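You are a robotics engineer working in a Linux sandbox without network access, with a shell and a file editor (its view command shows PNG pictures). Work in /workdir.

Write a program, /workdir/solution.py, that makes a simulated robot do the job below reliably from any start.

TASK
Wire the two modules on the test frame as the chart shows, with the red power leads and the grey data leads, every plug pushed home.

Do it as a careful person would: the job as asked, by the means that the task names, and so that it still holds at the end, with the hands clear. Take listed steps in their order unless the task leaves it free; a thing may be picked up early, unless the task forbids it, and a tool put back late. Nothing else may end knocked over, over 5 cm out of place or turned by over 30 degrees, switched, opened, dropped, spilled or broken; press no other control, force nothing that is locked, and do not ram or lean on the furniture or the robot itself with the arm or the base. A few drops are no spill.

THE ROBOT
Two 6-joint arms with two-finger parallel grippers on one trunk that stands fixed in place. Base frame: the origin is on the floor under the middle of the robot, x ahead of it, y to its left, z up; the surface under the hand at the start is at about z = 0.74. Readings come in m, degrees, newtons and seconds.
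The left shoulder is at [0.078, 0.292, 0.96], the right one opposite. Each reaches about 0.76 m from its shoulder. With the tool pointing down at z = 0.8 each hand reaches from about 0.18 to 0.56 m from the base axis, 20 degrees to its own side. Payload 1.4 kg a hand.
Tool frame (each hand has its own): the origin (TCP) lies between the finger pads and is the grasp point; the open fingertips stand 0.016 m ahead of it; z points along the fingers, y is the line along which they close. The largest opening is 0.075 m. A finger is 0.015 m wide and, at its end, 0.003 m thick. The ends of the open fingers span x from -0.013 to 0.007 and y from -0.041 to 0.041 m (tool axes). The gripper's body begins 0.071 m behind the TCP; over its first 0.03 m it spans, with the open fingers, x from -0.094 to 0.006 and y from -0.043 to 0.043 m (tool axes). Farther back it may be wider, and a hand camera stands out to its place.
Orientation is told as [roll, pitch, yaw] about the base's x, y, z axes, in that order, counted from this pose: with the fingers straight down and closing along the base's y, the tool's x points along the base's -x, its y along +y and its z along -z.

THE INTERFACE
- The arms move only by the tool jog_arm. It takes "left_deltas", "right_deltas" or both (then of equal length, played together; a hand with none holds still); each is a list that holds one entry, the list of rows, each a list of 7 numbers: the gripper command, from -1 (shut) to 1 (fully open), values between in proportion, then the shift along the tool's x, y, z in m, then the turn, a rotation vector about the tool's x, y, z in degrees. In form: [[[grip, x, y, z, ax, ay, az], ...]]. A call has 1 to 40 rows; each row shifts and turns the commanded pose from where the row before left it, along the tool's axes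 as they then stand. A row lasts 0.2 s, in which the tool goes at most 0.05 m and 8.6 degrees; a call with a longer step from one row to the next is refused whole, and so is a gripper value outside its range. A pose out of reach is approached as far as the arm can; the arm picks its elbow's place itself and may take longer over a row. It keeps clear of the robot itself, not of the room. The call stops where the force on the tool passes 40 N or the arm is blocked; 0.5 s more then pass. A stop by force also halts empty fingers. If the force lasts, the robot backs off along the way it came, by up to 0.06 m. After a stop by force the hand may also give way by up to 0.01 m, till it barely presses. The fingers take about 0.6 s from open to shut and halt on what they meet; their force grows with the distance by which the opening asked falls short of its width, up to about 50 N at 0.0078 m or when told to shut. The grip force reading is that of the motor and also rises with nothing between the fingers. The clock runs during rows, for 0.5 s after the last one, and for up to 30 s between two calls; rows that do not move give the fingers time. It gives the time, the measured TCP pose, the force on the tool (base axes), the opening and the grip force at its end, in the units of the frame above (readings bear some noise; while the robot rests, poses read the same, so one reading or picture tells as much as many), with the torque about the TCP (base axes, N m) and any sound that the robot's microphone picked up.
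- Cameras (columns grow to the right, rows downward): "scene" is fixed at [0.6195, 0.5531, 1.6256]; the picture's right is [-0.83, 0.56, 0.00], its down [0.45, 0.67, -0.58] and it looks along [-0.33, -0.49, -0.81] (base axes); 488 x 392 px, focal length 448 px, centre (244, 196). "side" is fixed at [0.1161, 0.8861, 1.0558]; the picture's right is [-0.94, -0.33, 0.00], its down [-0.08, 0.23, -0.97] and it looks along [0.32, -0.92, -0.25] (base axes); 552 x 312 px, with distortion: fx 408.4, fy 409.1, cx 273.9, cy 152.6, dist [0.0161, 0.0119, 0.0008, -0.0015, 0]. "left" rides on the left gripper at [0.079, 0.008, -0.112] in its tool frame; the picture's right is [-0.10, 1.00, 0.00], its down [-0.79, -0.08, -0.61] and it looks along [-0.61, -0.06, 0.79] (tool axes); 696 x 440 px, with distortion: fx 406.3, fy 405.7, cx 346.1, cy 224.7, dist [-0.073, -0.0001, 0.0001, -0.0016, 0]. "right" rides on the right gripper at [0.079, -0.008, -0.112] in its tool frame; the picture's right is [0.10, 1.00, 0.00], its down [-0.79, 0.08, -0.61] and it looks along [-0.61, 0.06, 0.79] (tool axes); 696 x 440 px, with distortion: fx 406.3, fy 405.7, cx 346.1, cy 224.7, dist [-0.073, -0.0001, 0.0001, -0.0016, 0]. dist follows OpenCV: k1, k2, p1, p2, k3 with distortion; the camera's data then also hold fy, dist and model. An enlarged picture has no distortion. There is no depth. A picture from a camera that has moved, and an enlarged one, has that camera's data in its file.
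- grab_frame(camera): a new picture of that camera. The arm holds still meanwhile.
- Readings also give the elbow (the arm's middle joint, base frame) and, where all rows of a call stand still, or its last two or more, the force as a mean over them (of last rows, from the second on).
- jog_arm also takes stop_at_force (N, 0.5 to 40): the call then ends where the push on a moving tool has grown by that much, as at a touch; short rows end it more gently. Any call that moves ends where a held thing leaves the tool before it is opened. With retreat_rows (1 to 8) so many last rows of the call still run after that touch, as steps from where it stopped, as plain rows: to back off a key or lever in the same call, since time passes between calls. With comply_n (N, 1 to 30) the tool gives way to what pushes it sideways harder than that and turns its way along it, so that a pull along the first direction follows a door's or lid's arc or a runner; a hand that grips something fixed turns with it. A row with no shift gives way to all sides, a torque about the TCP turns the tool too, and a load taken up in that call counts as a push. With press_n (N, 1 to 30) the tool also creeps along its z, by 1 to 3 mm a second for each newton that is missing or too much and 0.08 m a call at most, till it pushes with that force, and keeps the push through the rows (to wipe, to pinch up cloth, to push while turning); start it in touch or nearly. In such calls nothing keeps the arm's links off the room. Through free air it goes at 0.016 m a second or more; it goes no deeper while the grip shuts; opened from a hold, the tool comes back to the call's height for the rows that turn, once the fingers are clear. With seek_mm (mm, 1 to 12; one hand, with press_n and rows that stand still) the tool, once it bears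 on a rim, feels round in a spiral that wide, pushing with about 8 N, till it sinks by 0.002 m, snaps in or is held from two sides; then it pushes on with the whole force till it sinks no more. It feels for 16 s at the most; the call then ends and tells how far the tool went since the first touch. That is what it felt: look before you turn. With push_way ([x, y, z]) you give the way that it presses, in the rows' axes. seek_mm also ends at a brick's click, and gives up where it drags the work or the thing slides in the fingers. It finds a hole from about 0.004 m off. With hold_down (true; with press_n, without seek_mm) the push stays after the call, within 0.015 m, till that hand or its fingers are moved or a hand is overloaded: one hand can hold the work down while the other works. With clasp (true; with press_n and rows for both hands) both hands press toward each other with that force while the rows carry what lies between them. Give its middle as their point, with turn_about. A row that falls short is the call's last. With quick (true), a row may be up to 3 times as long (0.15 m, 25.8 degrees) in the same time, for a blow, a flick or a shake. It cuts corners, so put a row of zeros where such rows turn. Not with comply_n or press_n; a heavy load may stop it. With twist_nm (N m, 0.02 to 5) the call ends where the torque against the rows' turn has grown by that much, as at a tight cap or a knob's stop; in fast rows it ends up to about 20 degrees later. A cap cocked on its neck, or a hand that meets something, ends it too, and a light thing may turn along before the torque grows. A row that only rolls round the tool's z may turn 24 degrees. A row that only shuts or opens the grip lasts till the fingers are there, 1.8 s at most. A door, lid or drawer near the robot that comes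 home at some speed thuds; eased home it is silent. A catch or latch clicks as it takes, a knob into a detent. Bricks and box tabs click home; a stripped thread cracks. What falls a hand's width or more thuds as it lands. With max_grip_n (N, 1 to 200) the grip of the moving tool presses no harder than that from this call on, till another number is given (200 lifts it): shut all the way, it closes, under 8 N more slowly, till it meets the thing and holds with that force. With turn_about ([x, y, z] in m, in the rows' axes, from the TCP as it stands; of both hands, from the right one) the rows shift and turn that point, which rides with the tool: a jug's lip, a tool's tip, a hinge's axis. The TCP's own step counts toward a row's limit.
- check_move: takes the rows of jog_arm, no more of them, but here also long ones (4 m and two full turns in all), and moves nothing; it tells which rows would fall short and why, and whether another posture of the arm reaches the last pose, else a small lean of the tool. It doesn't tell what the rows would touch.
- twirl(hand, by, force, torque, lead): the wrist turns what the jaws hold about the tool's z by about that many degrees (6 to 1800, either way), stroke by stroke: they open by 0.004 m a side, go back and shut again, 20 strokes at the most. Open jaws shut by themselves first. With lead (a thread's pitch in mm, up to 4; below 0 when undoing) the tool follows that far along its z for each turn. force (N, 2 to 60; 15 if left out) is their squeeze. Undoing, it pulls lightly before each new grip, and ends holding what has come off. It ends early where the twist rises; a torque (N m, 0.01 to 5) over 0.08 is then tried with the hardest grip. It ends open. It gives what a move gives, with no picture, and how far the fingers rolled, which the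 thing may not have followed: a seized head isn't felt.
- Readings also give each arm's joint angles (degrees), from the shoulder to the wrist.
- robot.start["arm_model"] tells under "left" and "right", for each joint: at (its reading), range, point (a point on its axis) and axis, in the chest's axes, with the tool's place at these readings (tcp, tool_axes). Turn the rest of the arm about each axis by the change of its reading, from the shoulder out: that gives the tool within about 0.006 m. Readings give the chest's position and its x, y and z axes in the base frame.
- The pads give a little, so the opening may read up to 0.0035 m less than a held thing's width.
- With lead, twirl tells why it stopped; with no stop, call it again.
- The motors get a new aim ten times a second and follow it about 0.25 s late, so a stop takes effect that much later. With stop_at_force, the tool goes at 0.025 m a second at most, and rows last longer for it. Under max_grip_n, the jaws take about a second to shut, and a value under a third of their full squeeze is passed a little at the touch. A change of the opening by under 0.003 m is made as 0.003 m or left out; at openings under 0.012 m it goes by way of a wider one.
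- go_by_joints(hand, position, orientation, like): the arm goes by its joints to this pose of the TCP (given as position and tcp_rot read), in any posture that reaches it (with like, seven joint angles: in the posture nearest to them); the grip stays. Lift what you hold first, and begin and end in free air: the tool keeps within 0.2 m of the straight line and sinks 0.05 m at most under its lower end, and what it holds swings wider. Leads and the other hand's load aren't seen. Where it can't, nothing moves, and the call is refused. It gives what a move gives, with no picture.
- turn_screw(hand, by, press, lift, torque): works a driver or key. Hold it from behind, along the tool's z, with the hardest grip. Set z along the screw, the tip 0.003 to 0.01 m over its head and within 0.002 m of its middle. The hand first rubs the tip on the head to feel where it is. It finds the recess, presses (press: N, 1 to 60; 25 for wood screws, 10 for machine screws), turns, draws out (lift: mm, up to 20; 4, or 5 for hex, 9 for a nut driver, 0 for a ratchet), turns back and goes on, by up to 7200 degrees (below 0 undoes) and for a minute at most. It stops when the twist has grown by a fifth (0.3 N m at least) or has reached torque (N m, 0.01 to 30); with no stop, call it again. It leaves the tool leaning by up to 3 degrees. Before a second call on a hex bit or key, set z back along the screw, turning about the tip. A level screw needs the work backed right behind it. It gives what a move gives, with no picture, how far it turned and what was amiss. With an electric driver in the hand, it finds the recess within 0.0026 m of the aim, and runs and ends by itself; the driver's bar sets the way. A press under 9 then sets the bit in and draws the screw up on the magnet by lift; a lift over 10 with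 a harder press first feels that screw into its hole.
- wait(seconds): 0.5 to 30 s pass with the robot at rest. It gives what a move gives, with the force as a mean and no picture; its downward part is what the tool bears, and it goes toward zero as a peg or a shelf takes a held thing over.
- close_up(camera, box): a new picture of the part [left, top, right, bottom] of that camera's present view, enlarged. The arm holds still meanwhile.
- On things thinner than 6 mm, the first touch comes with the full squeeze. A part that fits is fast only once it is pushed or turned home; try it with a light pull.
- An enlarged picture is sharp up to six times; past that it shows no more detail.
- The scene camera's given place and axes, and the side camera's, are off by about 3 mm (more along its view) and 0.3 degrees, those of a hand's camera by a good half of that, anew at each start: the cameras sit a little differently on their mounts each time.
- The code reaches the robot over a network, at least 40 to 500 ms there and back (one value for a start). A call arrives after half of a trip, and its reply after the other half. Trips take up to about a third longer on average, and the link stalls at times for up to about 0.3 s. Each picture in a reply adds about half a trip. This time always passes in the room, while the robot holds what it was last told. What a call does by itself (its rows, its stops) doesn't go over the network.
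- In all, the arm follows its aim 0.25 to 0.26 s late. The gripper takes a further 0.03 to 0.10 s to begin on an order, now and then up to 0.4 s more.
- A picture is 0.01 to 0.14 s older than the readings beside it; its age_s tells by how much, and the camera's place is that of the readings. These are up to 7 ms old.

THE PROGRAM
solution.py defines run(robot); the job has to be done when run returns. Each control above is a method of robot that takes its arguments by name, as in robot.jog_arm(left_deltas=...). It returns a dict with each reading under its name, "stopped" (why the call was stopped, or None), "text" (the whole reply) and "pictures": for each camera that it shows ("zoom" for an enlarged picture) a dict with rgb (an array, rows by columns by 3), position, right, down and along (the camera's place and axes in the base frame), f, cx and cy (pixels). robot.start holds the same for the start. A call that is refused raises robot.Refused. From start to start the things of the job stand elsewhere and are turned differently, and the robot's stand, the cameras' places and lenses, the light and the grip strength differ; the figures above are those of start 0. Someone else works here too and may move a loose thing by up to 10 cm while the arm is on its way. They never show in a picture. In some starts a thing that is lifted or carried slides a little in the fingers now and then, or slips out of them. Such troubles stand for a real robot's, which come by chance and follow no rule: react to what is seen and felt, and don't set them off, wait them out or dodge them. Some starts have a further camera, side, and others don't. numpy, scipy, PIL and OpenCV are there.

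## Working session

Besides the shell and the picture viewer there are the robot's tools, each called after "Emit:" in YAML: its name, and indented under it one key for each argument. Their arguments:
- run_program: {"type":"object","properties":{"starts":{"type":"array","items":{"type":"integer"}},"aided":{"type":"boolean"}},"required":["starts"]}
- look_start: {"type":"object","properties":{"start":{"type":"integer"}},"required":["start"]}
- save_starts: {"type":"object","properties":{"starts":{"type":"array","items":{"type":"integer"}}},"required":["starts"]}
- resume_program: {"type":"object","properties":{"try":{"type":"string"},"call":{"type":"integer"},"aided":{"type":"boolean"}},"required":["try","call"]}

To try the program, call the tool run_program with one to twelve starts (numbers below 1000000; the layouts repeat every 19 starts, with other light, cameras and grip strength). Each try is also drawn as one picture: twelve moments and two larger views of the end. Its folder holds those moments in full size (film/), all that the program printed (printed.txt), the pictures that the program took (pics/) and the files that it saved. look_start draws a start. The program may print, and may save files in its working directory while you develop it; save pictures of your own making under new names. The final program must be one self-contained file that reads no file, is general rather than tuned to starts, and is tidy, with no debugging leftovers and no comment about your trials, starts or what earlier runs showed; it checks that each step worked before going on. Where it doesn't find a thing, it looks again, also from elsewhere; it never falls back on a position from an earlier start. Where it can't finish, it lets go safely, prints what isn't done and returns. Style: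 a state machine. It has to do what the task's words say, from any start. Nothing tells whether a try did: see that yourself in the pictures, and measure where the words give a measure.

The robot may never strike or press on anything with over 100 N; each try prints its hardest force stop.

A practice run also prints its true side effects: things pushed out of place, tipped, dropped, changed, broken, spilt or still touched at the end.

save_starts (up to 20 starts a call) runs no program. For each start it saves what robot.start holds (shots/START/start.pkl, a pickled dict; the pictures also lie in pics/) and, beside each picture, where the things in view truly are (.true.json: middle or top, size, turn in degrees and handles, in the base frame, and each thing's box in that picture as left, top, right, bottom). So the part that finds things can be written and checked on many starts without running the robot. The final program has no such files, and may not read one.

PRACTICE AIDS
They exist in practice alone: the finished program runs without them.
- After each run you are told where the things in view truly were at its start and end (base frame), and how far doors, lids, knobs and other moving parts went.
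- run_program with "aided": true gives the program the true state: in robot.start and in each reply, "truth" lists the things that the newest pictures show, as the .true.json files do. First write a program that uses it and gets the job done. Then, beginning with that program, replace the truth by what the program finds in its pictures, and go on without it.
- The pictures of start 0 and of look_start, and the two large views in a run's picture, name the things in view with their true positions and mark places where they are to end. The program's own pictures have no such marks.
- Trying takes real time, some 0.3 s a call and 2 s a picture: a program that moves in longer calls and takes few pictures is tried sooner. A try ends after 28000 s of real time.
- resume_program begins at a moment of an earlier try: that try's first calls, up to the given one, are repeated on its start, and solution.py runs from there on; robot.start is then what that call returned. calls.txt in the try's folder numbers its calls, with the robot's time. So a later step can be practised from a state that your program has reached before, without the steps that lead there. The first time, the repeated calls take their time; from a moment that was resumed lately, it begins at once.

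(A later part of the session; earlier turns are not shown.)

```bash
cd /workdir; cat src/60_sight.py src/70_plugs.py src/80_find.py
```

```text
# ---------------------------------------------------------------- finding the test frame

def find_frame(view):
    """The test frame's rough pose, from the colours of its boxes; None if they aren't there."""
    step = 2 * MM
    colours, shown, places = view.from_above((0.15, -0.4), (0.7, 0.45), TABLE_Z + 37 * MM, step)
    red, green, blue = np.moveaxis(colours / (colours.sum(2, keepdims=True) + 30), 2, 0)
    marks = {"blue": blue - red, "green": 2 * (green - np.maximum(red, blue)),
             "sender": np.minimum(red, green) - blue - 0.1}
    x, y = np.meshgrid(np.arange(-80, 160, step / MM), np.arange(-200, 200, step / MM), indexing="ij")
    best_score, best = 0.04, None
    for yaw in np.arange(-24, 25, 2) * DEG:
        u, v = x * np.cos(yaw) + y * np.sin(yaw), y * np.cos(yaw) - x * np.sin(yaw)
        scores = 0
        for name, mark in marks.items():
            x0, x1, y0, y1, _ = BOXES[name]
            inside = ((u > x0) & (u < x1) & (v > y0) & (v < y1)).astype(np.float32)
            mark = (np.clip(mark, 0, 0.2) * shown).astype(np.float32)
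            scores = scores + cv2.matchTemplate(mark, inside - inside.mean(), cv2.TM_CCORR) / inside.sum() / 3
        if scores.max() > best_score:
            corner = places[np.unravel_index(scores.argmax(), scores.shape)]
            best_score = scores.max()
            best = pose(turn(Z * yaw), (corner[0] + 80 * MM, corner[1] + 200 * MM, TABLE_Z))
    return best


def levelled(frame, eye):
    """The frame's pose, swung about the eye that saw it till it is level, and set on the table."""
    swing = turn(np.cross(frame[:3, 2], Z))
    frame = pose(swing, eye - swing @ eye) @ frame
    return pose(turn(Z * np.arctan2(frame[1, 0], frame[0, 0])), (*frame[:2, 3], TABLE_Z))


def fit_frame(view, frame, doubt):
    """Fits the frame's outline near its expected pose, searching as widely as the doubt asks for."""
    def outline(_):
        return FRAME_OUTLINE

    points = apply(frame, FRAME_OUTLINE[::9, :3])
    points = points[view.shows(points)]
    if len(points) < 3:
        return None
    tries = [frame @ from_step(sign * step) for step in np.linalg.cholesky(doubt).T for sign in (-1, 1)]
    moved = [view.project(apply(each @ inverse(frame), points)) - view.project(points) for each in tries]
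    blur = np.sqrt((np.array(moved) ** 2).sum((0, 2)).mean() / 2)
    millimetre = view.focal[0] * MM / view.depth(points).mean()
    starts = [frame]
    if blur > 0.7 * millimetre:
        middle, along = points.mean(0), view.pose[:3, 2]
        wide = blur > 6 * millimetre
        candidates = [pose(place=middle + along * depth) @ pose(turn(along * roll * DEG)) @ pose(place=-middle) @ frame
                      for roll in (np.arange(-7.5, 8, 1.5) if wide else (-1, 0, 1))
                      for depth in ((-0.015, 0, 0.015) if wide else (0,))]
        found = best_slide(view, outline, candidates, min(3 * blur + 4, 90), max(1.2, 0.8 * millimetre), 2)
        starts += [where for _, where in found]
    reaches = np.maximum(np.array([3.5, 2.5, 1.6, 1.2, 1.0]) * millimetre, (4, 3.5, 3, 2.5, 2.5))
    return max((Fit(view, outline, start, doubt, reaches, frame) for start in starts), key=lambda fit: fit.amount)


def fit_fingers(view, arm):
    """The fingers' true pose, from their outline in the arm's own picture."""
    def outline(_):
        return finger_outline(arm.opening)

    tool, scale = arm.camera @ inverse(arm.given_mount), view.focal[0] / 400
    candidates = [tool @ shift(-0.6 * depth, 0, 0.8 * depth) for depth in (-0.004, 0, 0.004)]
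    start = pose(tool[:3, :3], best_slide(view, outline, candidates, 22 * scale, scale)[0][1][:3, 3])
    return Fit(view, outline, start, spread(0.15, 3), np.array([4, 2.5, 2, 1.5]) * scale, tool)

# ---------------------------------------------------------------- plugs: their poses, and how to take them

HINGE_X = -2 * MM  # where along the hand's x a plug's hinge is put
PIVOT_SLIP = {"power": (2, 0, 1.8), "data": (2, 0, -1.9)}  # how a plug shifts in the fingers as it is turned (mm)
FINGER_REST = np.array([5.5, 0, 10]) * MM  # where the fingers rest on a box's edge while a plug is turned


def place_of(thing):
    return thing[:3, 3]


def cube(place, half):
    return np.array(place) + box_corners(-half, half, -half, half, -half, half)


def lying(place, heading, tilt=0.0, roll=0.0):
    """Pose of a plug whose nose has this heading and dips by the tilt."""
    return pose(turn(Z * heading) @ turn(Y * tilt) @ np.c_[Z, -Y, X] @ turn(Z * roll), place)


def attitude(plug):
    """Heading, tilt and roll of a plug's pose."""
    return np.arctan2(plug[1, 2], plug[0, 2]), -np.arcsin(plug[2, 2]), np.arctan2(-plug[2, 1], plug[2, 0])


def wrapped(angle):
    return (angle + np.pi) % (2 * np.pi) - np.pi


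def lean_of(held):
    """The angle from a held plug's nose to the fingers; it is the hand's lean when the plug stands upright."""
    return np.arctan2(held[0, 2], held[2, 2])


def merit(fit):
    return fit.support * fit.amount ** 0.3


def level_spread(plug, tipping, turning, sideways, height):
    """Covariance of a lying plug's pose, from standard deviations about and along level axes (degrees, mm)."""
    level = adjoint(pose(plug[:3, :3].T))
    return level @ spread((tipping, tipping, turning), (sideways, sideways, height)) @ level.T


def fit_plug(view, outline, candidates, reach, covariance, expected=None, count=4, resting=False):
    """The best fit of a plug that is within reach (mm) of one of the candidate poses; None if none shows."""
    millimetre = view.focal[0] * MM / view.depth(place_of(candidates[0]))
    blur = max(1.2, min(0.8, 0.06 * reach + 0.1) * millimetre)
    starts = [where for _, where in best_slide(view, outline, candidates, reach * millimetre, blur, count)]
    reaches = np.maximum(np.array([2.2, 1.5, 1.0, 0.7, 0.5]) * millimetre, 2.5)
    if resting:
        starts += [Fit(view, outline, start, level_spread(start, 0.3, 10, 6, 0.5), reaches[[0, 0, 1, 2]]).pose
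                   for start in starts]
    fits = [Fit(view, outline, start, covariance, reaches[2 * (k >= count):], expected)
            for k, start in enumerate(starts)]
    return max(fits, key=merit, default=None)


def fit_lying(view, shape, place, headings, tilts=(0, 16), rolls=np.arange(0, 180, 22.5)):
    """A plug that lies near this place, rolled and tilted in any way."""
    candidates = [lying(place, heading, tilt * DEG, roll * DEG)
                  for heading, tilt, roll in itertools.product(headings, tilts, rolls)]
    fit = fit_plug(view, shape.outline, candidates, 12, spread(15, 8), count=6, resting=True)
    if fit is None or not fit.amount:
        return None
    height = apply(fit.pose, shape.corners)[:, 2].min() - TABLE_Z
    sight = unit(place_of(fit.pose) - view.eye)
    rested = pose(place=sight * -(height + 0.4 * MM) / sight[2]) @ fit.pose
    if height < 6 * MM or fit.support < 0.8:
        return fit_plug(view, shape.outline, [rested], 1.5, spread(8, 2), rested)
    return fit


def fit_held(view, outline, tool, held, play):
    """A plug between the fingers, near where it is thought to be held.

    The play tells how far it may be off: in lean (degrees), across the line of sight and along it (mm).
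    """
    turning, sliding, sinking = play
    centred = pose(turn(Y * lean_of(held)), held[:3, 3] * (1, 0, 1))
    sight = unit((centred[:3, 3] - apply(inverse(tool), view.eye)) * (1, 0, 1))
    axes = adjoint(pose(centred[:3, :3].T @ np.c_[np.cross(Y, sight), Y, sight]))
    covariance = axes @ spread((1.5, turning, 1.5), (sliding, 1, sinking)) @ axes.T
    steps = int(np.ceil(turning / 3))
    candidates = [tool @ pose(place=sight * depth * MM) @ centred @ pose(turn(Y * 5 * step * DEG))
                  for step in range(-steps, steps + 1) for depth in ((-sinking, 0, sinking) if sinking > 3 else (0,))]
    return fit_plug(view, outline, candidates, 2 * sliding + 1, covariance, tool @ centred)


class Terrain:
    """What the hand has to keep clear of: blocks that stand on the table, each in axes of its own."""

    ROOM = [(-300, 900, -900, -482, 900), (225, 900, -330, 330, 30), (255, 900, -330, 330, 100),
            (300, 900, -330, 330, 270), (-200, 900, 480, 900, 45)]

    def __init__(self, frame, seated=(), loose=()):
        self.blocks = [(frame, block) for block in (*BOXES.values(), PLATE, PANELS, *self.ROOM)]
        self.blocks.append((shift(0, 0, TABLE_Z), PLATFORM))
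        for kind, (x, y, z) in map(SOCKETS.get, seated):
            self.blocks.append((frame, (x - 6.5, x + 6.5, y - BODY[kind][1], y + BODY[kind][1], z + 24)))
            self.blocks.append((frame, (x - 4, x + 4, y - 4, y + 4, z + 38)))
        for plug in loose:
            self.blocks.append((pose(turn(Z * attitude(plug)[0]), (*plug[:2, 3], TABLE_Z)), (-13, 19, -11, 11, 13)))

    def clearance(self, points):
        least = (points[:, 2].min() - TABLE_Z) / MM + 2
        for where, (x0, x1, y0, y1, top) in self.blocks:
            x, y, z = apply(inverse(where), points).T / MM
            least = min(least, np.maximum.reduce([x0 - x, x - x1, y0 - y, y - y1, z - top]).min())
        return least * MM

    def hides(self, eye, points):
        """Which of the points lie in a block or behind one, as seen from the eye."""
        hidden = np.zeros(len(points), bool)
        for where, (x0, x1, y0, y1, top) in self.blocks:
            local = inverse(where)
            hidden |= hidden_by_box(apply(local, eye) / MM, apply(local, points) / MM, (x0, y0, -9), (x1, y1, top))
        return hidden

    def room_for(self, tool, opening):
        return self.clearance(apply(tool, hand_points(round(opening, 3))))

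    def raised(self, tool, opening, clearance):
        """The tool's pose, raised till the hand has this clearance (by 0.1 m at most)."""
        for height in np.arange(0, 0.1, 0.005):
            if self.room_for(shift(0, 0, height) @ tool, opening) >= clearance:
                break
        return shift(0, 0, height) @ tool


class Grasp:
    """A way to take a lying plug: across which faces, and with how much of a lean toward its nose."""

    PLAY = 12 * MM

    def __init__(self, plug, kind, quarter, lean, depth):
        self.shape = SHAPES[kind, quarter % 2 == 1]
        self.quarter, self.lean, self.depth = quarter, lean, depth
        self.opening = self.shape.width + self.PLAY
        self.plug = plug @ pose(turn(Z * quarter * np.pi / 2))
        heading, tilt, self.roll = attitude(self.plug)
        self.followed = np.clip(self.roll, -28 * DEG, 28 * DEG)
        axes = turn(Y * (90 - lean) * DEG)
        lowest = (np.array([(5, 0, 16), (-6, 0, 16), (-16.8, 0, 5)]) * MM @ axes[:, 0]).min()
        x = HINGE_X - (axes @ self.shape.hinge)[0]
        self.held = pose(axes, (x, 0, (lowest + depth * MM - x * axes[0, 0]) / axes[2, 0]))
        self.tool = lying(plug[:3, 3], heading, tilt, self.followed) @ inverse(self.held)


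def plan_grasp(arm, terrain, plug, kind, leans=range(50, -16, -5), spare=0.0):
    """The best grasp that is within reach and clear, with room to spare beside the fingers; None if there is none."""
    ways = []
    for quarter in range(4):
        roll = abs(attitude(plug @ pose(turn(Z * quarter * np.pi / 2)))[2]) / DEG
        ways += [(min(lean, 30) + 0.1 * lean + 6 * depth - 1.5 * roll - 15 * (quarter % 2), quarter, lean, depth)
                 for lean, depth in itertools.product(leans, (4.5, 3)) if roll < 60]
    for _, *way in sorted(ways, reverse=True):
        grasp = Grasp(plug, kind, *way)
        heel = apply(grasp.tool, [(-0.093, side * 0.055, -0.053) for side in (-1, 1)])
        if (heel[:, 2].min() > TABLE_Z + 8 * MM
                and all(terrain.room_for(grasp.tool, grasp.opening + wider) > 2 * MM for wider in {0.0, 2 * spare})
                and arm.aim(grasp.tool)[2] > 3 * DEG):
            return grasp
    return None


def plan_slide(arm, terrain, plug, kind, tether):
    """How to slide a plug, under the shut fingertips, to where it can be taken; None if there is no way.

    Gives the hand's pose on the plug and the shift. The tether is where the lead's other end is plugged in, if it is.
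    """
    skin = apply(plug, SHAPES[kind, False].skin)
    here, top = place_of(plug), np.r_[plug[:2, 3], skin[:, 2].max()]
    least = min(terrain.clearance(skin + 1 * MM * Z), 1 * MM) - 0.5 * MM
    ways = [turn(Z * angle * DEG) @ X * length * MM
            for length in (30, 45, 60, 80, 110, 150, 190) for angle in range(0, 360, 20)]

    def cost(way):
        pull = [np.linalg.norm(here + way - end) - max(np.linalg.norm(here - end), 0.13) for end in tether]
        return np.linalg.norm(way) + max([0] + pull)

    for way in sorted(ways, key=cost):
        goal = lying(np.r_[(here + way)[:2], TABLE_Z + 6.5 * MM], attitude(plug)[0])
        if (all(terrain.clearance(skin + 1 * MM * Z + way * part) > least for part in np.linspace(0.1, 1, 10))
                and plan_grasp(arm, terrain, goal, kind, (10, -5), 8 * MM)):
            for pitch, roll, yaw in itertools.product((-5, -20, -35), (0, 15, -15), (0, 30, -30, 60, -60, 90, -90)):
                tool = pose(tool_axes(roll, pitch, yaw), top) @ shift(-2 * MM, 0, -16.5 * MM)
                path = [pose(place=way * part) @ tool for part in np.linspace(0, 1, 5)]
                if (all(terrain.room_for(shift(0, 0, 3 * MM) @ each, 0) > 2.5 * MM for each in path)
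                        and all(arm.aim(each)[2] > 3 * DEG for each in path[::4])):
                    return tool, way
    return None


def plan_pivot(arm, terrain, frame, shape, held, wanted):
    """How to turn a held plug toward the wanted lean against the back of a box; None if there is no room.

    The nose meets the wall first; then the fingers come to rest on the wall's top edge and rock upright
    on it. Gives the hand's poses before they touch, those after, and the plug's pose in the hand at the end.
    """
    hinge = apply(held, shape.hinge) * (1, 0, 1)
    corners = np.array([(shape.nose[0], 0, 20), (shape.body[0], 0, 12)]) * MM - shape.hinge

    def out(tilt):
        return (corners @ turn(Y * tilt)[0]).max()

    def lean_on_wall(pitch):
        tilts = np.arange(-10, 60) * DEG
        return pitch + np.interp((FINGER_REST - hinge) @ turn(-Y * pitch)[0], list(map(out, tilts)), tilts)

    def hand(edge, pitch, point):
        return frame @ pose(tool_axes(0, -pitch / DEG, 0), edge) @ shift(*-point)

    def paths(edge, pitches):
        first, last = lean_of(held) - pitches[0], lean_on_wall(pitches[0]) - pitches[0]
        tilts = np.linspace(first, last, 2 + int(abs(first - last) / (8 * DEG)))
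        drops = np.array([corners[0] @ turn(Y * tilt)[2] for tilt in tilts])
        deepest = drops[-1] - (FINGER_REST - hinge) @ turn(-Y * pitches[0])[2]
        depths = np.interp(tilts, [last, max(last, 30 * DEG) + DEG], [deepest, 13 * MM])
        free = [hand(edge + (out(tilt) + 3 * MM * (tilt == first), 0, drop - depth), pitches[0], hinge)
                for tilt, drop, depth in zip(tilts[:-1], drops, depths)]
        return free, [hand(edge, pitch, FINGER_REST) for pitch in pitches]

    here = apply(inverse(frame), arm.tool[:3, 3])
    edges = [np.array([x1, y, top]) * MM for _, x1, y0, y1, top in (BOXES["supply"], BOXES["sender"])
             for y in np.arange(y0 + 18, y1 - 16, 6)]
    least = next((pitch for pitch in np.arange(-6, 30) * DEG if lean_on_wall(pitch) >= wanted), 30 * DEG)
    for end in least + np.arange(0, 16, 3) * DEG:
        start = max(end, min(lean_of(held) - 42 * DEG, 45 * DEG))
        pitches = np.linspace(start, end, 2 + int((start - end) / (9 * DEG)))
        for edge in sorted(edges, key=lambda edge: abs(edge[1] - here[1])):
            free, resting = paths(edge, pitches)
            if all(terrain.room_for(pose(place=4 * MM * frame[:3, 0]) @ tool, shape.width) > 1 * MM
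                   and arm.aim(tool)[2] > 2 * DEG for tool in (resting[0], resting[-1])):
                swing = pose(turn(Y * (lean_on_wall(end) - lean_of(held))), hinge + np.array(PIVOT_SLIP[shape.kind]) * MM)
                return free, resting, swing @ shift(*-hinge) @ held
    return None


def viewpoint(arm, terrain, place, yaw):
    """A pose of the open hand from which its camera sees this place well, or None."""
    for turned, pitch in itertools.product((yaw, yaw / 2, 0), (0, -15, 15, 25, -30)):
        tool = pose(tool_axes(0, pitch, turned / DEG), place) @ shift(0.014, 0, -0.065)
        tool = terrain.raised(tool, 0.075, 12 * MM)
        eye = apply(tool, arm.mount[:3, 3])
        if (not terrain.hides(eye, place + box_corners(-10, 10, -10, 10, 8, 10)).any()
                and terrain.room_for(tool, 0.075) > 10 * MM and arm.aim(tool)[2] > 3 * DEG):
            return tool
    return None


def resting_pose(arm, middle):
    """Where a hand is out of the other one's way, if the work lies at this y."""
    return pose(tool_axes(0, 0, 0), (0.22, 0.5 * middle + 0.33 * SIDE[arm.hand], 1.02))


def free_place(arm, terrain, frame, shape, held, sockets, loose):
    """The hand's pose for laying a held plug down: clear of other things, and in reach of the lead's other end."""
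    best, best_score = None, -np.inf
    for pitch in {np.clip(90 - lean_of(held) / DEG, -30, most) for most in (30, 8)}:
        axes = tool_axes(0, pitch, 0)
        drop = min(apply(pose(axes) @ held, shape.corners)[:, 2].min(), -17 * MM)
        for x, y in itertools.product(np.arange(-130, 61, 20) * MM, np.arange(0, 361, 20) * MM):
            place = apply(frame, (x, y * SIDE[arm.hand], 2 * MM - drop))
            tool = pose(axes, place)
            away = min([np.linalg.norm(place - place_of(other)) for other in loose] + [0.07])
            taut = max([np.linalg.norm(place - place_of(seat(frame, socket, 0))) - 0.24 for socket in sockets] + [0])
            room = min(terrain.room_for(shift(0, 0, 0.04) @ tool, 0.075), 0.04)
            score = 2 * away - 4 * taut + room - 0.1 * abs(x + 0.05) + 0.001 * pitch
            if score > best_score and terrain.room_for(tool, 0.06) > 0 and arm.aim(tool)[2] > 0:
                best, best_score = tool, score
    return best


def seat(frame, socket, yaw):
    """Pose of a plug that is home in the socket, for a hand of this yaw (degrees)."""
    return frame @ pose(tool_axes(0, 0, yaw), (np.array(SOCKETS[socket][1]) + (0, 0, 12)) * MM)


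def likeliest_hole(rims):
    """Where to set the nose down, in the seat's axes, after it has met the rim at these places."""
    spots = np.stack(np.meshgrid(np.arange(-4, 4.1, 0.2), np.arange(-2, 2.05, 0.1)), -1) * MM
    chance = np.exp(-0.5 * ((spots / (0.9 * MM, 0.4 * MM)) ** 2).sum(-1))
    for rim in rims:
        chance *= np.where((np.abs(spots - rim[:2]) < (0.9 * MM, 0.45 * MM)).all(-1), 0.2, 1)
    return spots.reshape(-1, 2)[cv2.GaussianBlur(chance, (0, 0), 2.5).argmax()]


def upright_grip(lean):
    """Pose in the hand of a plug that is held for pushing in."""
    axes = turn(Y * lean)
    return pose(axes, np.array([-1, 0, 16]) * MM - axes[:, 2] * 4 * MM)


def least_lean(arm, where):
    """The least lean at which the arm reaches a seat and the space over it."""
    for lean in np.arange(6, 60, 2) * DEG:
        if all(arm.aim(shift(0, 0, up) @ where @ inverse(upright_grip(lean)))[2] > 6 * DEG for up in (0, 0.035)):
            return lean
    return np.pi / 2


# ---------------------------------------------------------------- finding loose plugs

ALL_HEADINGS = np.arange(0, 360, 10) * DEG
TABLE_CORNER = np.array([-180, -464]) * MM  # the near right one, in the test frame's axes


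def plug_spots(view, kind, frame, terrain):
    """Places on the table that stand out from it as a plug does: dark for data, bluish white for power."""
    colours, usable, places = view.from_above((0.12, -0.6), (0.64, 0.6), TABLE_Z + 7 * MM, 1.5 * MM)
    usable &= (apply(inverse(frame), places)[..., :2] > TABLE_CORNER).all(-1)
    usable[usable] = ~terrain.hides(view.eye, places[usable] - 3 * MM * Z)
    if usable.sum() < 500:
        return []
    level = np.log(colours + 8)
    mark = level[..., 2] if kind == "power" else -level.mean(2)
    mark = np.where(usable, mark - np.median(mark[usable]), 0)
    ground = (cv2.medianBlur(np.clip(128 + 80 * mark, 0, 255).astype(np.uint8), 41) - 128.0) / 80
    contrast = cv2.GaussianBlur(((mark - ground) * usable).astype(np.float32), (0, 0), 1)
    core = cv2.erode(contrast, cv2.getStructuringElement(cv2.MORPH_ELLIPSE, (7, 7)))
    core = cv2.GaussianBlur(np.maximum(core, 0), (0, 0), 2.5)
    peaks = (core == cv2.dilate(core, np.ones((13, 13)))) & (core > {"power": 0.07, "data": 0.2}[kind]) & usable
    return places[peaks][np.argsort(-core[peaks])[:6]]


def unlike_a_pair(one, other):
    """How far (mm) two plugs are from lying side by side like those of one lead."""
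    first, second = attitude(one)[0], attitude(other)[0]
    turned = wrapped(first - second)
    along, across, _ = turn(-Z * (second + turned / 2)) @ (place_of(one) - place_of(other)) / MM
    return np.linalg.norm([along, abs(across) - 42, min(0.3 * abs(turned) / DEG, 20)])


def loose_end(plugs, before, count):
    """Which plug belongs to the lead that has one end plugged in; None if that can't be told.

    There should be count plugs. That lead has been dragged since they lay at the poses before,
    while the plugs of an untouched lead still lie side by side.
    """
    moved = [min([gap(plug, other)[0] / MM for other in before] + [30]) for plug in plugs]
    if len(plugs) == 3:
        return int(np.argmin([min(unlike_a_pair(plugs[k - 1], plugs[k - 2]), 30) - moved[k] / 4 for k in range(3)]))
    ends = [k for k in range(len(plugs)) if count == 1 or moved[k] == 30]
    return ends[0] if len(ends) == 1 else None


def open_spot(frame, side, loose):
    """A place on the table, on this side of the test frame and away from it and from the loose plugs."""
    spots = apply(frame, [(x, side * y, 0) for x in (-0.08, -0.04) for y in (0.3, 0.33, 0.27, 0.36, 0.24, 0.39)])
    return max(spots, key=lambda spot: min([np.linalg.norm(spot - place_of(plug)) for plug in loose] + [0.08]))


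def fit_seated(view, kind, home):
    """A plug that stands in the socket, at home or above it."""
    def outline(eye):
        points = SHAPES[kind, False].outline(eye)
        return points[points[:, 2] < 12.5 * MM]

    tries = [shift(0, 0, height * MM) @ home for height in (0, 2, 4, 6)]
    covariance = spread(1, (0.2, 0.2, 3))
    reaches = np.maximum(np.array([1.5, 1.0, 0.7, 0.5]) * view.focal[0] * MM / view.depth(place_of(home)), 2.5)
    return max((Fit(view, outline, start, covariance, reaches) for start in tries), key=merit)
```

```bash
cd /workdir; sed -n 1,300p src/90_job.py
```

```text
# ---------------------------------------------------------------- the job

# The chart's leads, in the order of work.
WIRING = [("green OUT", "blue IN"), ("C", "green 5 V"), ("blue 5 V", "A"), ("Y", "green IN")]
SPARES = {"power": ("A", "B"), "data": ("X", "Y")}  # sockets in which a plug can wait, while they are free
OWN_HAND = {"power": "left", "data": "right"}
CONTRAST = {"power": -1, "data": 1}  # white plugs are brighter than what is behind them, black ones darker
NOSE_TIP = shift(0, 0, 20 * MM)
RIM = 7.8 * MM  # how far from home a nose is that stands on its socket's rim
PIVOT_GRIP, TOUCH, TRIAL_PUSH, FIRM_PUSH, HARD_PUSH = 4, 3, 12, 30, 38  # newtons
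# How far a held plug may be from where it is thought to be (see fit_held).
PLAY = {"taken": (4, 2, 0.7), "turned": (8, 2.5, 1.2), "unplugged": (2, 1, 0.3), "seen": (6, 2, 1), "slipped": (36, 7, 6)}
MOST_SETBACKS = 16
CALIBRATION_POSES = [((0, 0, 0), (-0.05, 0.04, 0.22)), ((0, 20, 0), (-0.04, 0.1, 0.12)),
                     ((0, -45, 0), (-0.02, 0.08, 0.12)), ((0, -45, 0), (0, -0.06, 0.12)),
                     ((0, 10, -40), (-0.02, 0.1, 0.16)), ((0, 0, 30), (-0.02, -0.05, 0.15))]
SURVEY_POSES = [(0, (-0.05, 0.27, 0.25)), (10, (-0.14, 0.2, 0.23)), (0, (0.03, 0.31, 0.25)), (7, (-0.12, 0.36, 0.23))]


class Setback(Exception):
    """A step didn't work."""


class Job:
    """The state machine. Each state is a method that gives the next one."""

    def __init__(self, robot):
        self.rig = Rig(robot)
        self.frame = self.arm = self.shape = self.held = None
        self.lead, self.plugged = WIRING[0], {}
        self.loose, self.awkward, self.pressed_again = [], [], []
        self.setbacks = self.surveys = self.pops = 0
        self.calibrated = self.verified = False

    def run(self):
        state = self.locate
        while state:
            try:
                state = state()
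            except (Setback, self.rig.robot.Refused) as setback:
                print("Setback:", setback)
                self.setbacks += 1
                state = self.recover if self.setbacks <= MOST_SETBACKS + 3 else None
        for first, second in self.open_leads:
            print(f"Not done: the lead from {first} to {second}.")
        if not self.open_leads:
            print("All leads are plugged in." if self.verified else "Not done: the last check of the plugs.")

    # ---- helpers

    @property
    def open_leads(self):
        return [lead for lead in WIRING if any(self.plugged.get(socket) != lead for socket in lead)]

    @property
    def used(self):
        """The sockets that the lead in work is plugged into."""
        return [socket for socket, lead in self.plugged.items() if lead == self.lead]

    @property
    def missing(self):
        return [socket for socket in self.lead if socket not in self.plugged]

    @property
    def kind(self):
        return SOCKETS[self.lead[0]][0]

    @property
    def terrain(self):
        return Terrain(self.frame, self.plugged, self.loose)

    @property
    def nose(self):
        return place_of(self.held @ NOSE_TIP)

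    @property
    def miss(self):
        """The step from where the nose's tip is at home, as last seen, to where it is."""
        return step_between(self.home, self.arm.tool @ self.held @ NOSE_TIP)

    @property
    def snapped(self):
        return self.rig.heard.count("snap") > self.snaps

    def check(self, stopped):
        if stopped:
            raise Setback(stopped)

    def check_hold(self):
        if abs(self.arm.opening + 1 * MM - self.shape.width) > 2.5 * MM:
            raise Setback("the plug isn't held by its faces")

    def travel(self, goal, clearance, stride=0.03):
        """Takes the hand to a pose, passing over everything by the clearance."""
        arm, terrain = self.arm, self.terrain
        points = hand_points(round(arm.opening, 3))[::3]
        if self.held is not None:
            points = np.vstack([points, apply(self.held, self.shape.corners)])
        start = arm.tool
        lowest = max(start[2, 3], goal[2, 3])
        for level in lowest + np.arange(0, max(TABLE_Z + 0.26 - lowest, 0.001), 0.012):
            ends = [shift(0, 0, level - end[2, 3]) @ end for end in (start, goal)]
            if all(terrain.clearance(apply(between(*ends, part), points) - Z * clearance) > 2 * MM
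                   for part in np.linspace(0, 1, 11)):
                break
        self.check(self.rig.sweep(arm, ends[0], *self.over_other_end(*ends), ends[1], goal, stride=stride))
        if gap(arm.tool, goal)[0] > 0.04:
            raise Setback("the hand doesn't get to its place")

    def over_other_end(self, start, goal):
        """Where a held plug has to pass high over its lead's other end, so that the cable can't wind round the hand."""
        poses = []
        for socket in self.used if self.held is not None else ():
            end = place_of(seat(self.frame, socket, 0))
            if (start[1, 3] - end[1]) * (goal[1, 3] - end[1]) < 0:
                x = min((start[0, 3] + goal[0, 3]) / 2, end[0] - 0.04)
                poses = [pose(tool[:3, :3], (x, end[1] + 0.05 * np.sign(tool[1, 3] - end[1]), TABLE_Z + 0.2))
                         for tool in (start, goal)]
        return poses

    def take_over(self, arm):
        """Makes this the working arm, with the other one out of its way."""
        if self.arm is not arm:
            self.travel(resting_pose(self.arm, self.frame[1, 3]), 0.12, 0.04)
            self.arm = arm

    def sight_frame(self):
        """Refits the arm's errors with a look at the test frame; gives the view, and whether the frame showed well."""
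        view = self.rig.look(self.arm)
        fit = fit_frame(view, self.frame, self.arm.doubt(self.frame))
        seen = fit is not None and fit.support > 0.6 and fit.amount > 20
        if seen:
            self.arm.learn(view, fit, self.frame)
            view.pose = self.arm.camera
        return view, seen

    def look_at_held(self):
        return self.rig.look(self.arm, cube(apply(self.arm.tool @ self.held, Z * 2 * MM), 28))

    def sight_held(self, *tools):
        """Refits the held plug's pose from here and from these poses, whose backgrounds blend away."""
        self.check_hold()
        arm, views, contrast = self.arm, [self.look_at_held()], CONTRAST[self.kind]
        for tool in tools:
            self.check(self.rig.move(arm, tool))
            views.append(self.look_at_held())
        view = views[-1]
        view.rgb = (np.max if contrast > 0 else np.min)([each.rgb for each in views], axis=0)
        outline = functools.partial(self.shape.outline, contrast=contrast * bool(tools))
        fit = fit_held(view, outline, arm.tool, self.held, self.play)
        if fit is not None and fit.support < 0.85:
            slipped = fit_held(view, outline, arm.tool, self.held, PLAY["slipped"])
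            fit = fit if merit(fit) > 0.8 * merit(slipped) else slipped
        if fit is None or fit.support < 0.6:
            raise Setback("the plug in the hand can't be made out")
        self.held, self.play = inverse(arm.tool) @ fit.pose, PLAY["seen"]

    def sight_socket(self):
        """Looks past the held plug for where its nose's tip is at home."""
        view = self.look_at_held()
        for hull in self.shape.hulls:
            view.block(apply(self.arm.tool @ self.held, hull), 8)
        fit = fit_frame(view, self.frame, self.arm.doubt(self.frame))
        if fit is not None and fit.support > 0.4:
            self.home = seat(fit.pose, self.socket, self.yaw) @ NOSE_TIP

    def nose_to(self, spot, height):
        """Brings the nose's tip to this height over a spot of the socket's rim, upright if the arm allows."""
        arm, tip = self.arm, self.home @ shift(*spot, -RIM - height)
        in_hand = inverse(self.held @ NOSE_TIP)
        reading = arm.aim(tip @ in_hand, arm.joints)[0]
        easing = arm.eased(reading, arm.joints)[0][:3, :3] @ reading[:3, :3].T
        self.check(self.rig.move(arm, pose(easing @ tip[:3, :3], place_of(tip)) @ in_hand, stride=0.003))

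    def hover(self, spot):
        """Steers the nose's tip by sight till it is just over this spot."""
        self.nose_to(spot, 6 * MM)
        self.nose_to(spot, 3 * MM)
        for _ in range(5):
            self.nose_to(spot, 2.5 * MM)
            self.sight_socket()
            if (np.abs(self.miss[3:5] - spot) < (0.8 * MM, 0.5 * MM)).all():
                break

    def push(self, force, height=4 * MM):
        """Lowers the nose toward this height over home and pushes; gives the height at which it is seen to rest."""
        self.rig.press(self.arm, self.nose, max(0.0, -self.miss[5] - height), force)
        self.sight_socket()
        return -self.miss[5]

    def settle_on_rim(self):
        """Moves the held plug's pose along the line of sight till its nose stands on the rim."""
        sight = unit(self.nose - self.arm.mount[:3, 3])
        sinking = (inverse(self.home) @ self.arm.tool)[2, :3] @ sight
        self.held = pose(place=sight * (-RIM - self.miss[5]) / sinking) @ self.held

    def sight_seated(self, socket):
        """How far the plug in a socket stands over its home, as this hand's camera sees it; None if none shows."""
        home = seat(self.frame, socket, 0)
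        view = self.rig.look(self.arm, cube(place_of(home), 40))
        blocked = view.blocked.copy()
        for other in self.plugged:
            view.block(apply(seat(self.frame, other, 0), box_corners(-8, 8, -14, 14, -24, 12)), 4)
        frame = fit_frame(view, self.frame, self.arm.doubt(self.frame))
        if frame is None or frame.support < 0.4:
            return None
        view.blocked, home = blocked, seat(frame.pose, socket, 0)
        fit = fit_seated(view, SOCKETS[socket][0], home)
        return -step_between(home, fit.pose)[5] if fit.support > 0.6 else None

    def find_plugs(self, count):
        """Looks over the table from one place after another till it has found so many loose plugs."""
        shape, plugs = SHAPES[self.kind, False], []
        own = self.rig.arms[OWN_HAND[self.kind]]
        for arm, (pitch, place) in itertools.product((own, self.rig.other(own)), SURVEY_POSES):
            place = apply(self.frame, np.multiply(place, (1, SIDE[arm.hand], 1)))
            tool = pose(tool_axes(0, pitch, 0), (max(place[0], 0.22), *place[1:]))
            if arm.eased(arm.aim(tool)[0], arm.rest)[2] < 0:
                continue
            self.take_over(arm)
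            arm.grip = -1.0
            self.travel(tool, 0.12, 0.04)
            spots = plug_spots(self.sight_frame()[0], self.kind, self.frame, Terrain(self.frame, self.plugged))
            for spot in spots[:count + 1]:
                if all(np.linalg.norm(spot - place_of(plug)) > 16 * MM for plug in plugs):
                    view = self.rig.look(arm, cube(spot, 26))
                    fit = fit_lying(view, shape, spot, ALL_HEADINGS, (0,), (0, 45, 90, 135))
                    if (fit is not None and fit.support > 0.7 and fit.amount > 45
                            and all(gap(fit.pose, plug)[0] > 12 * MM for plug in plugs)):
                        plugs.append(fit.pose)
                if len(plugs) == count:
                    return plugs
        return plugs

    def best_seat(self, arm, socket, edgewise):
        """The least lean at which the arm reaches the socket, and the hand's yaw for it."""
        yaws = (-90 * SIDE[arm.hand], 90 * SIDE[arm.hand]) if edgewise else (0,)
        return min(((least_lean(arm, seat(self.frame, socket, yaw)), yaw) for yaw in yaws), key=lambda way: way[0])

    def leans_too_far(self):
        return lean_of(self.held) > max(self.least_lean + 12 * DEG, 42 * DEG)

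    def loosen(self, force):
        self.rig.jog(self.arm, [STILL] * 5, max_grip_n=force)

    # ---- states

    def locate(self):
        """Finds the test frame with the scene camera, or else with a hand's camera."""
        rig = self.rig
        for self.arm in rig.arms.values():
            self.check(rig.sweep(self.arm, resting_pose(self.arm, 0), stride=0.04))
        view = View(rig.picture("scene"))
        rough = find_frame(view)
        if rough is not None:
            view = View(rig.picture("scene", view.box_round(apply(rough, box_corners(-70, 140, -180, 180, 0, 40)))))
            fit = fit_frame(view, rough, spread((0.3, 0.3, 2), (8, 8, 2)))
            if fit is not None and fit.support > 0.75:
                self.frame = levelled(fit.pose, view.eye)
                return self.calibrate
        for place in ((0.32, -0.02, 0.99), (0.28, -0.1, 0.97), (0.38, -0.05, 0.97), (0.3, 0.06, 0.97)):
            self.arm.grip = -1.0
            self.check(rig.sweep(self.arm, pose(tool_axes(0, 0, 0), place), stride=0.04))
            view = rig.look(self.arm)
            rough = find_frame(view)
            fit = None if rough is None else fit_frame(view, rough, spread(3, (8, 8, 15)))
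            if fit is not None and fit.support > 0.75:
                self.frame = levelled(fit.pose, view.eye)
                return self.calibrate
        raise Setback("the test frame isn't to be seen")

    def calibrate(self):
        """Learns how each arm's readings differ from the truth."""
        rig = self.rig
        for arm in rig.arms.values():
            self.take_over(arm)
            if arm.opening < 0.07:
                rig.set_opening(arm, 0.075)
            view = rig.look(arm, apply(arm.tool, box_corners(-20, 10, -62, 62, -20, 20)), blocking=False)
            arm.mount = inverse(fit_fingers(view, arm).pose) @ arm.camera
            arm.grip, side = -1.0, SIDE[arm.hand]
            for (roll, pitch, yaw), (x, y, z) in CALIBRATION_POSES:
                self.travel(self.frame @ pose(tool_axes(roll, pitch, yaw * side), (x, y * side, z)), 0.02, 0.04)
                self.sight_frame()
        self.calibrated = True
        return self.choose

    def choose(self):
        """Decides what to do next."""
        self.slides = self.pivots = self.presented = 0
        if self.setbacks > MOST_SETBACKS or self.verified:
            return self.finish
        if not self.calibrated:
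            return self.locate
        if not self.open_leads or self.rig.heard.count("pop") > self.pops:
            return self.verify
        if self.lead not in self.open_leads:
            self.lead = self.open_leads[0]
        if len(self.used) < 2:
            return self.survey
```

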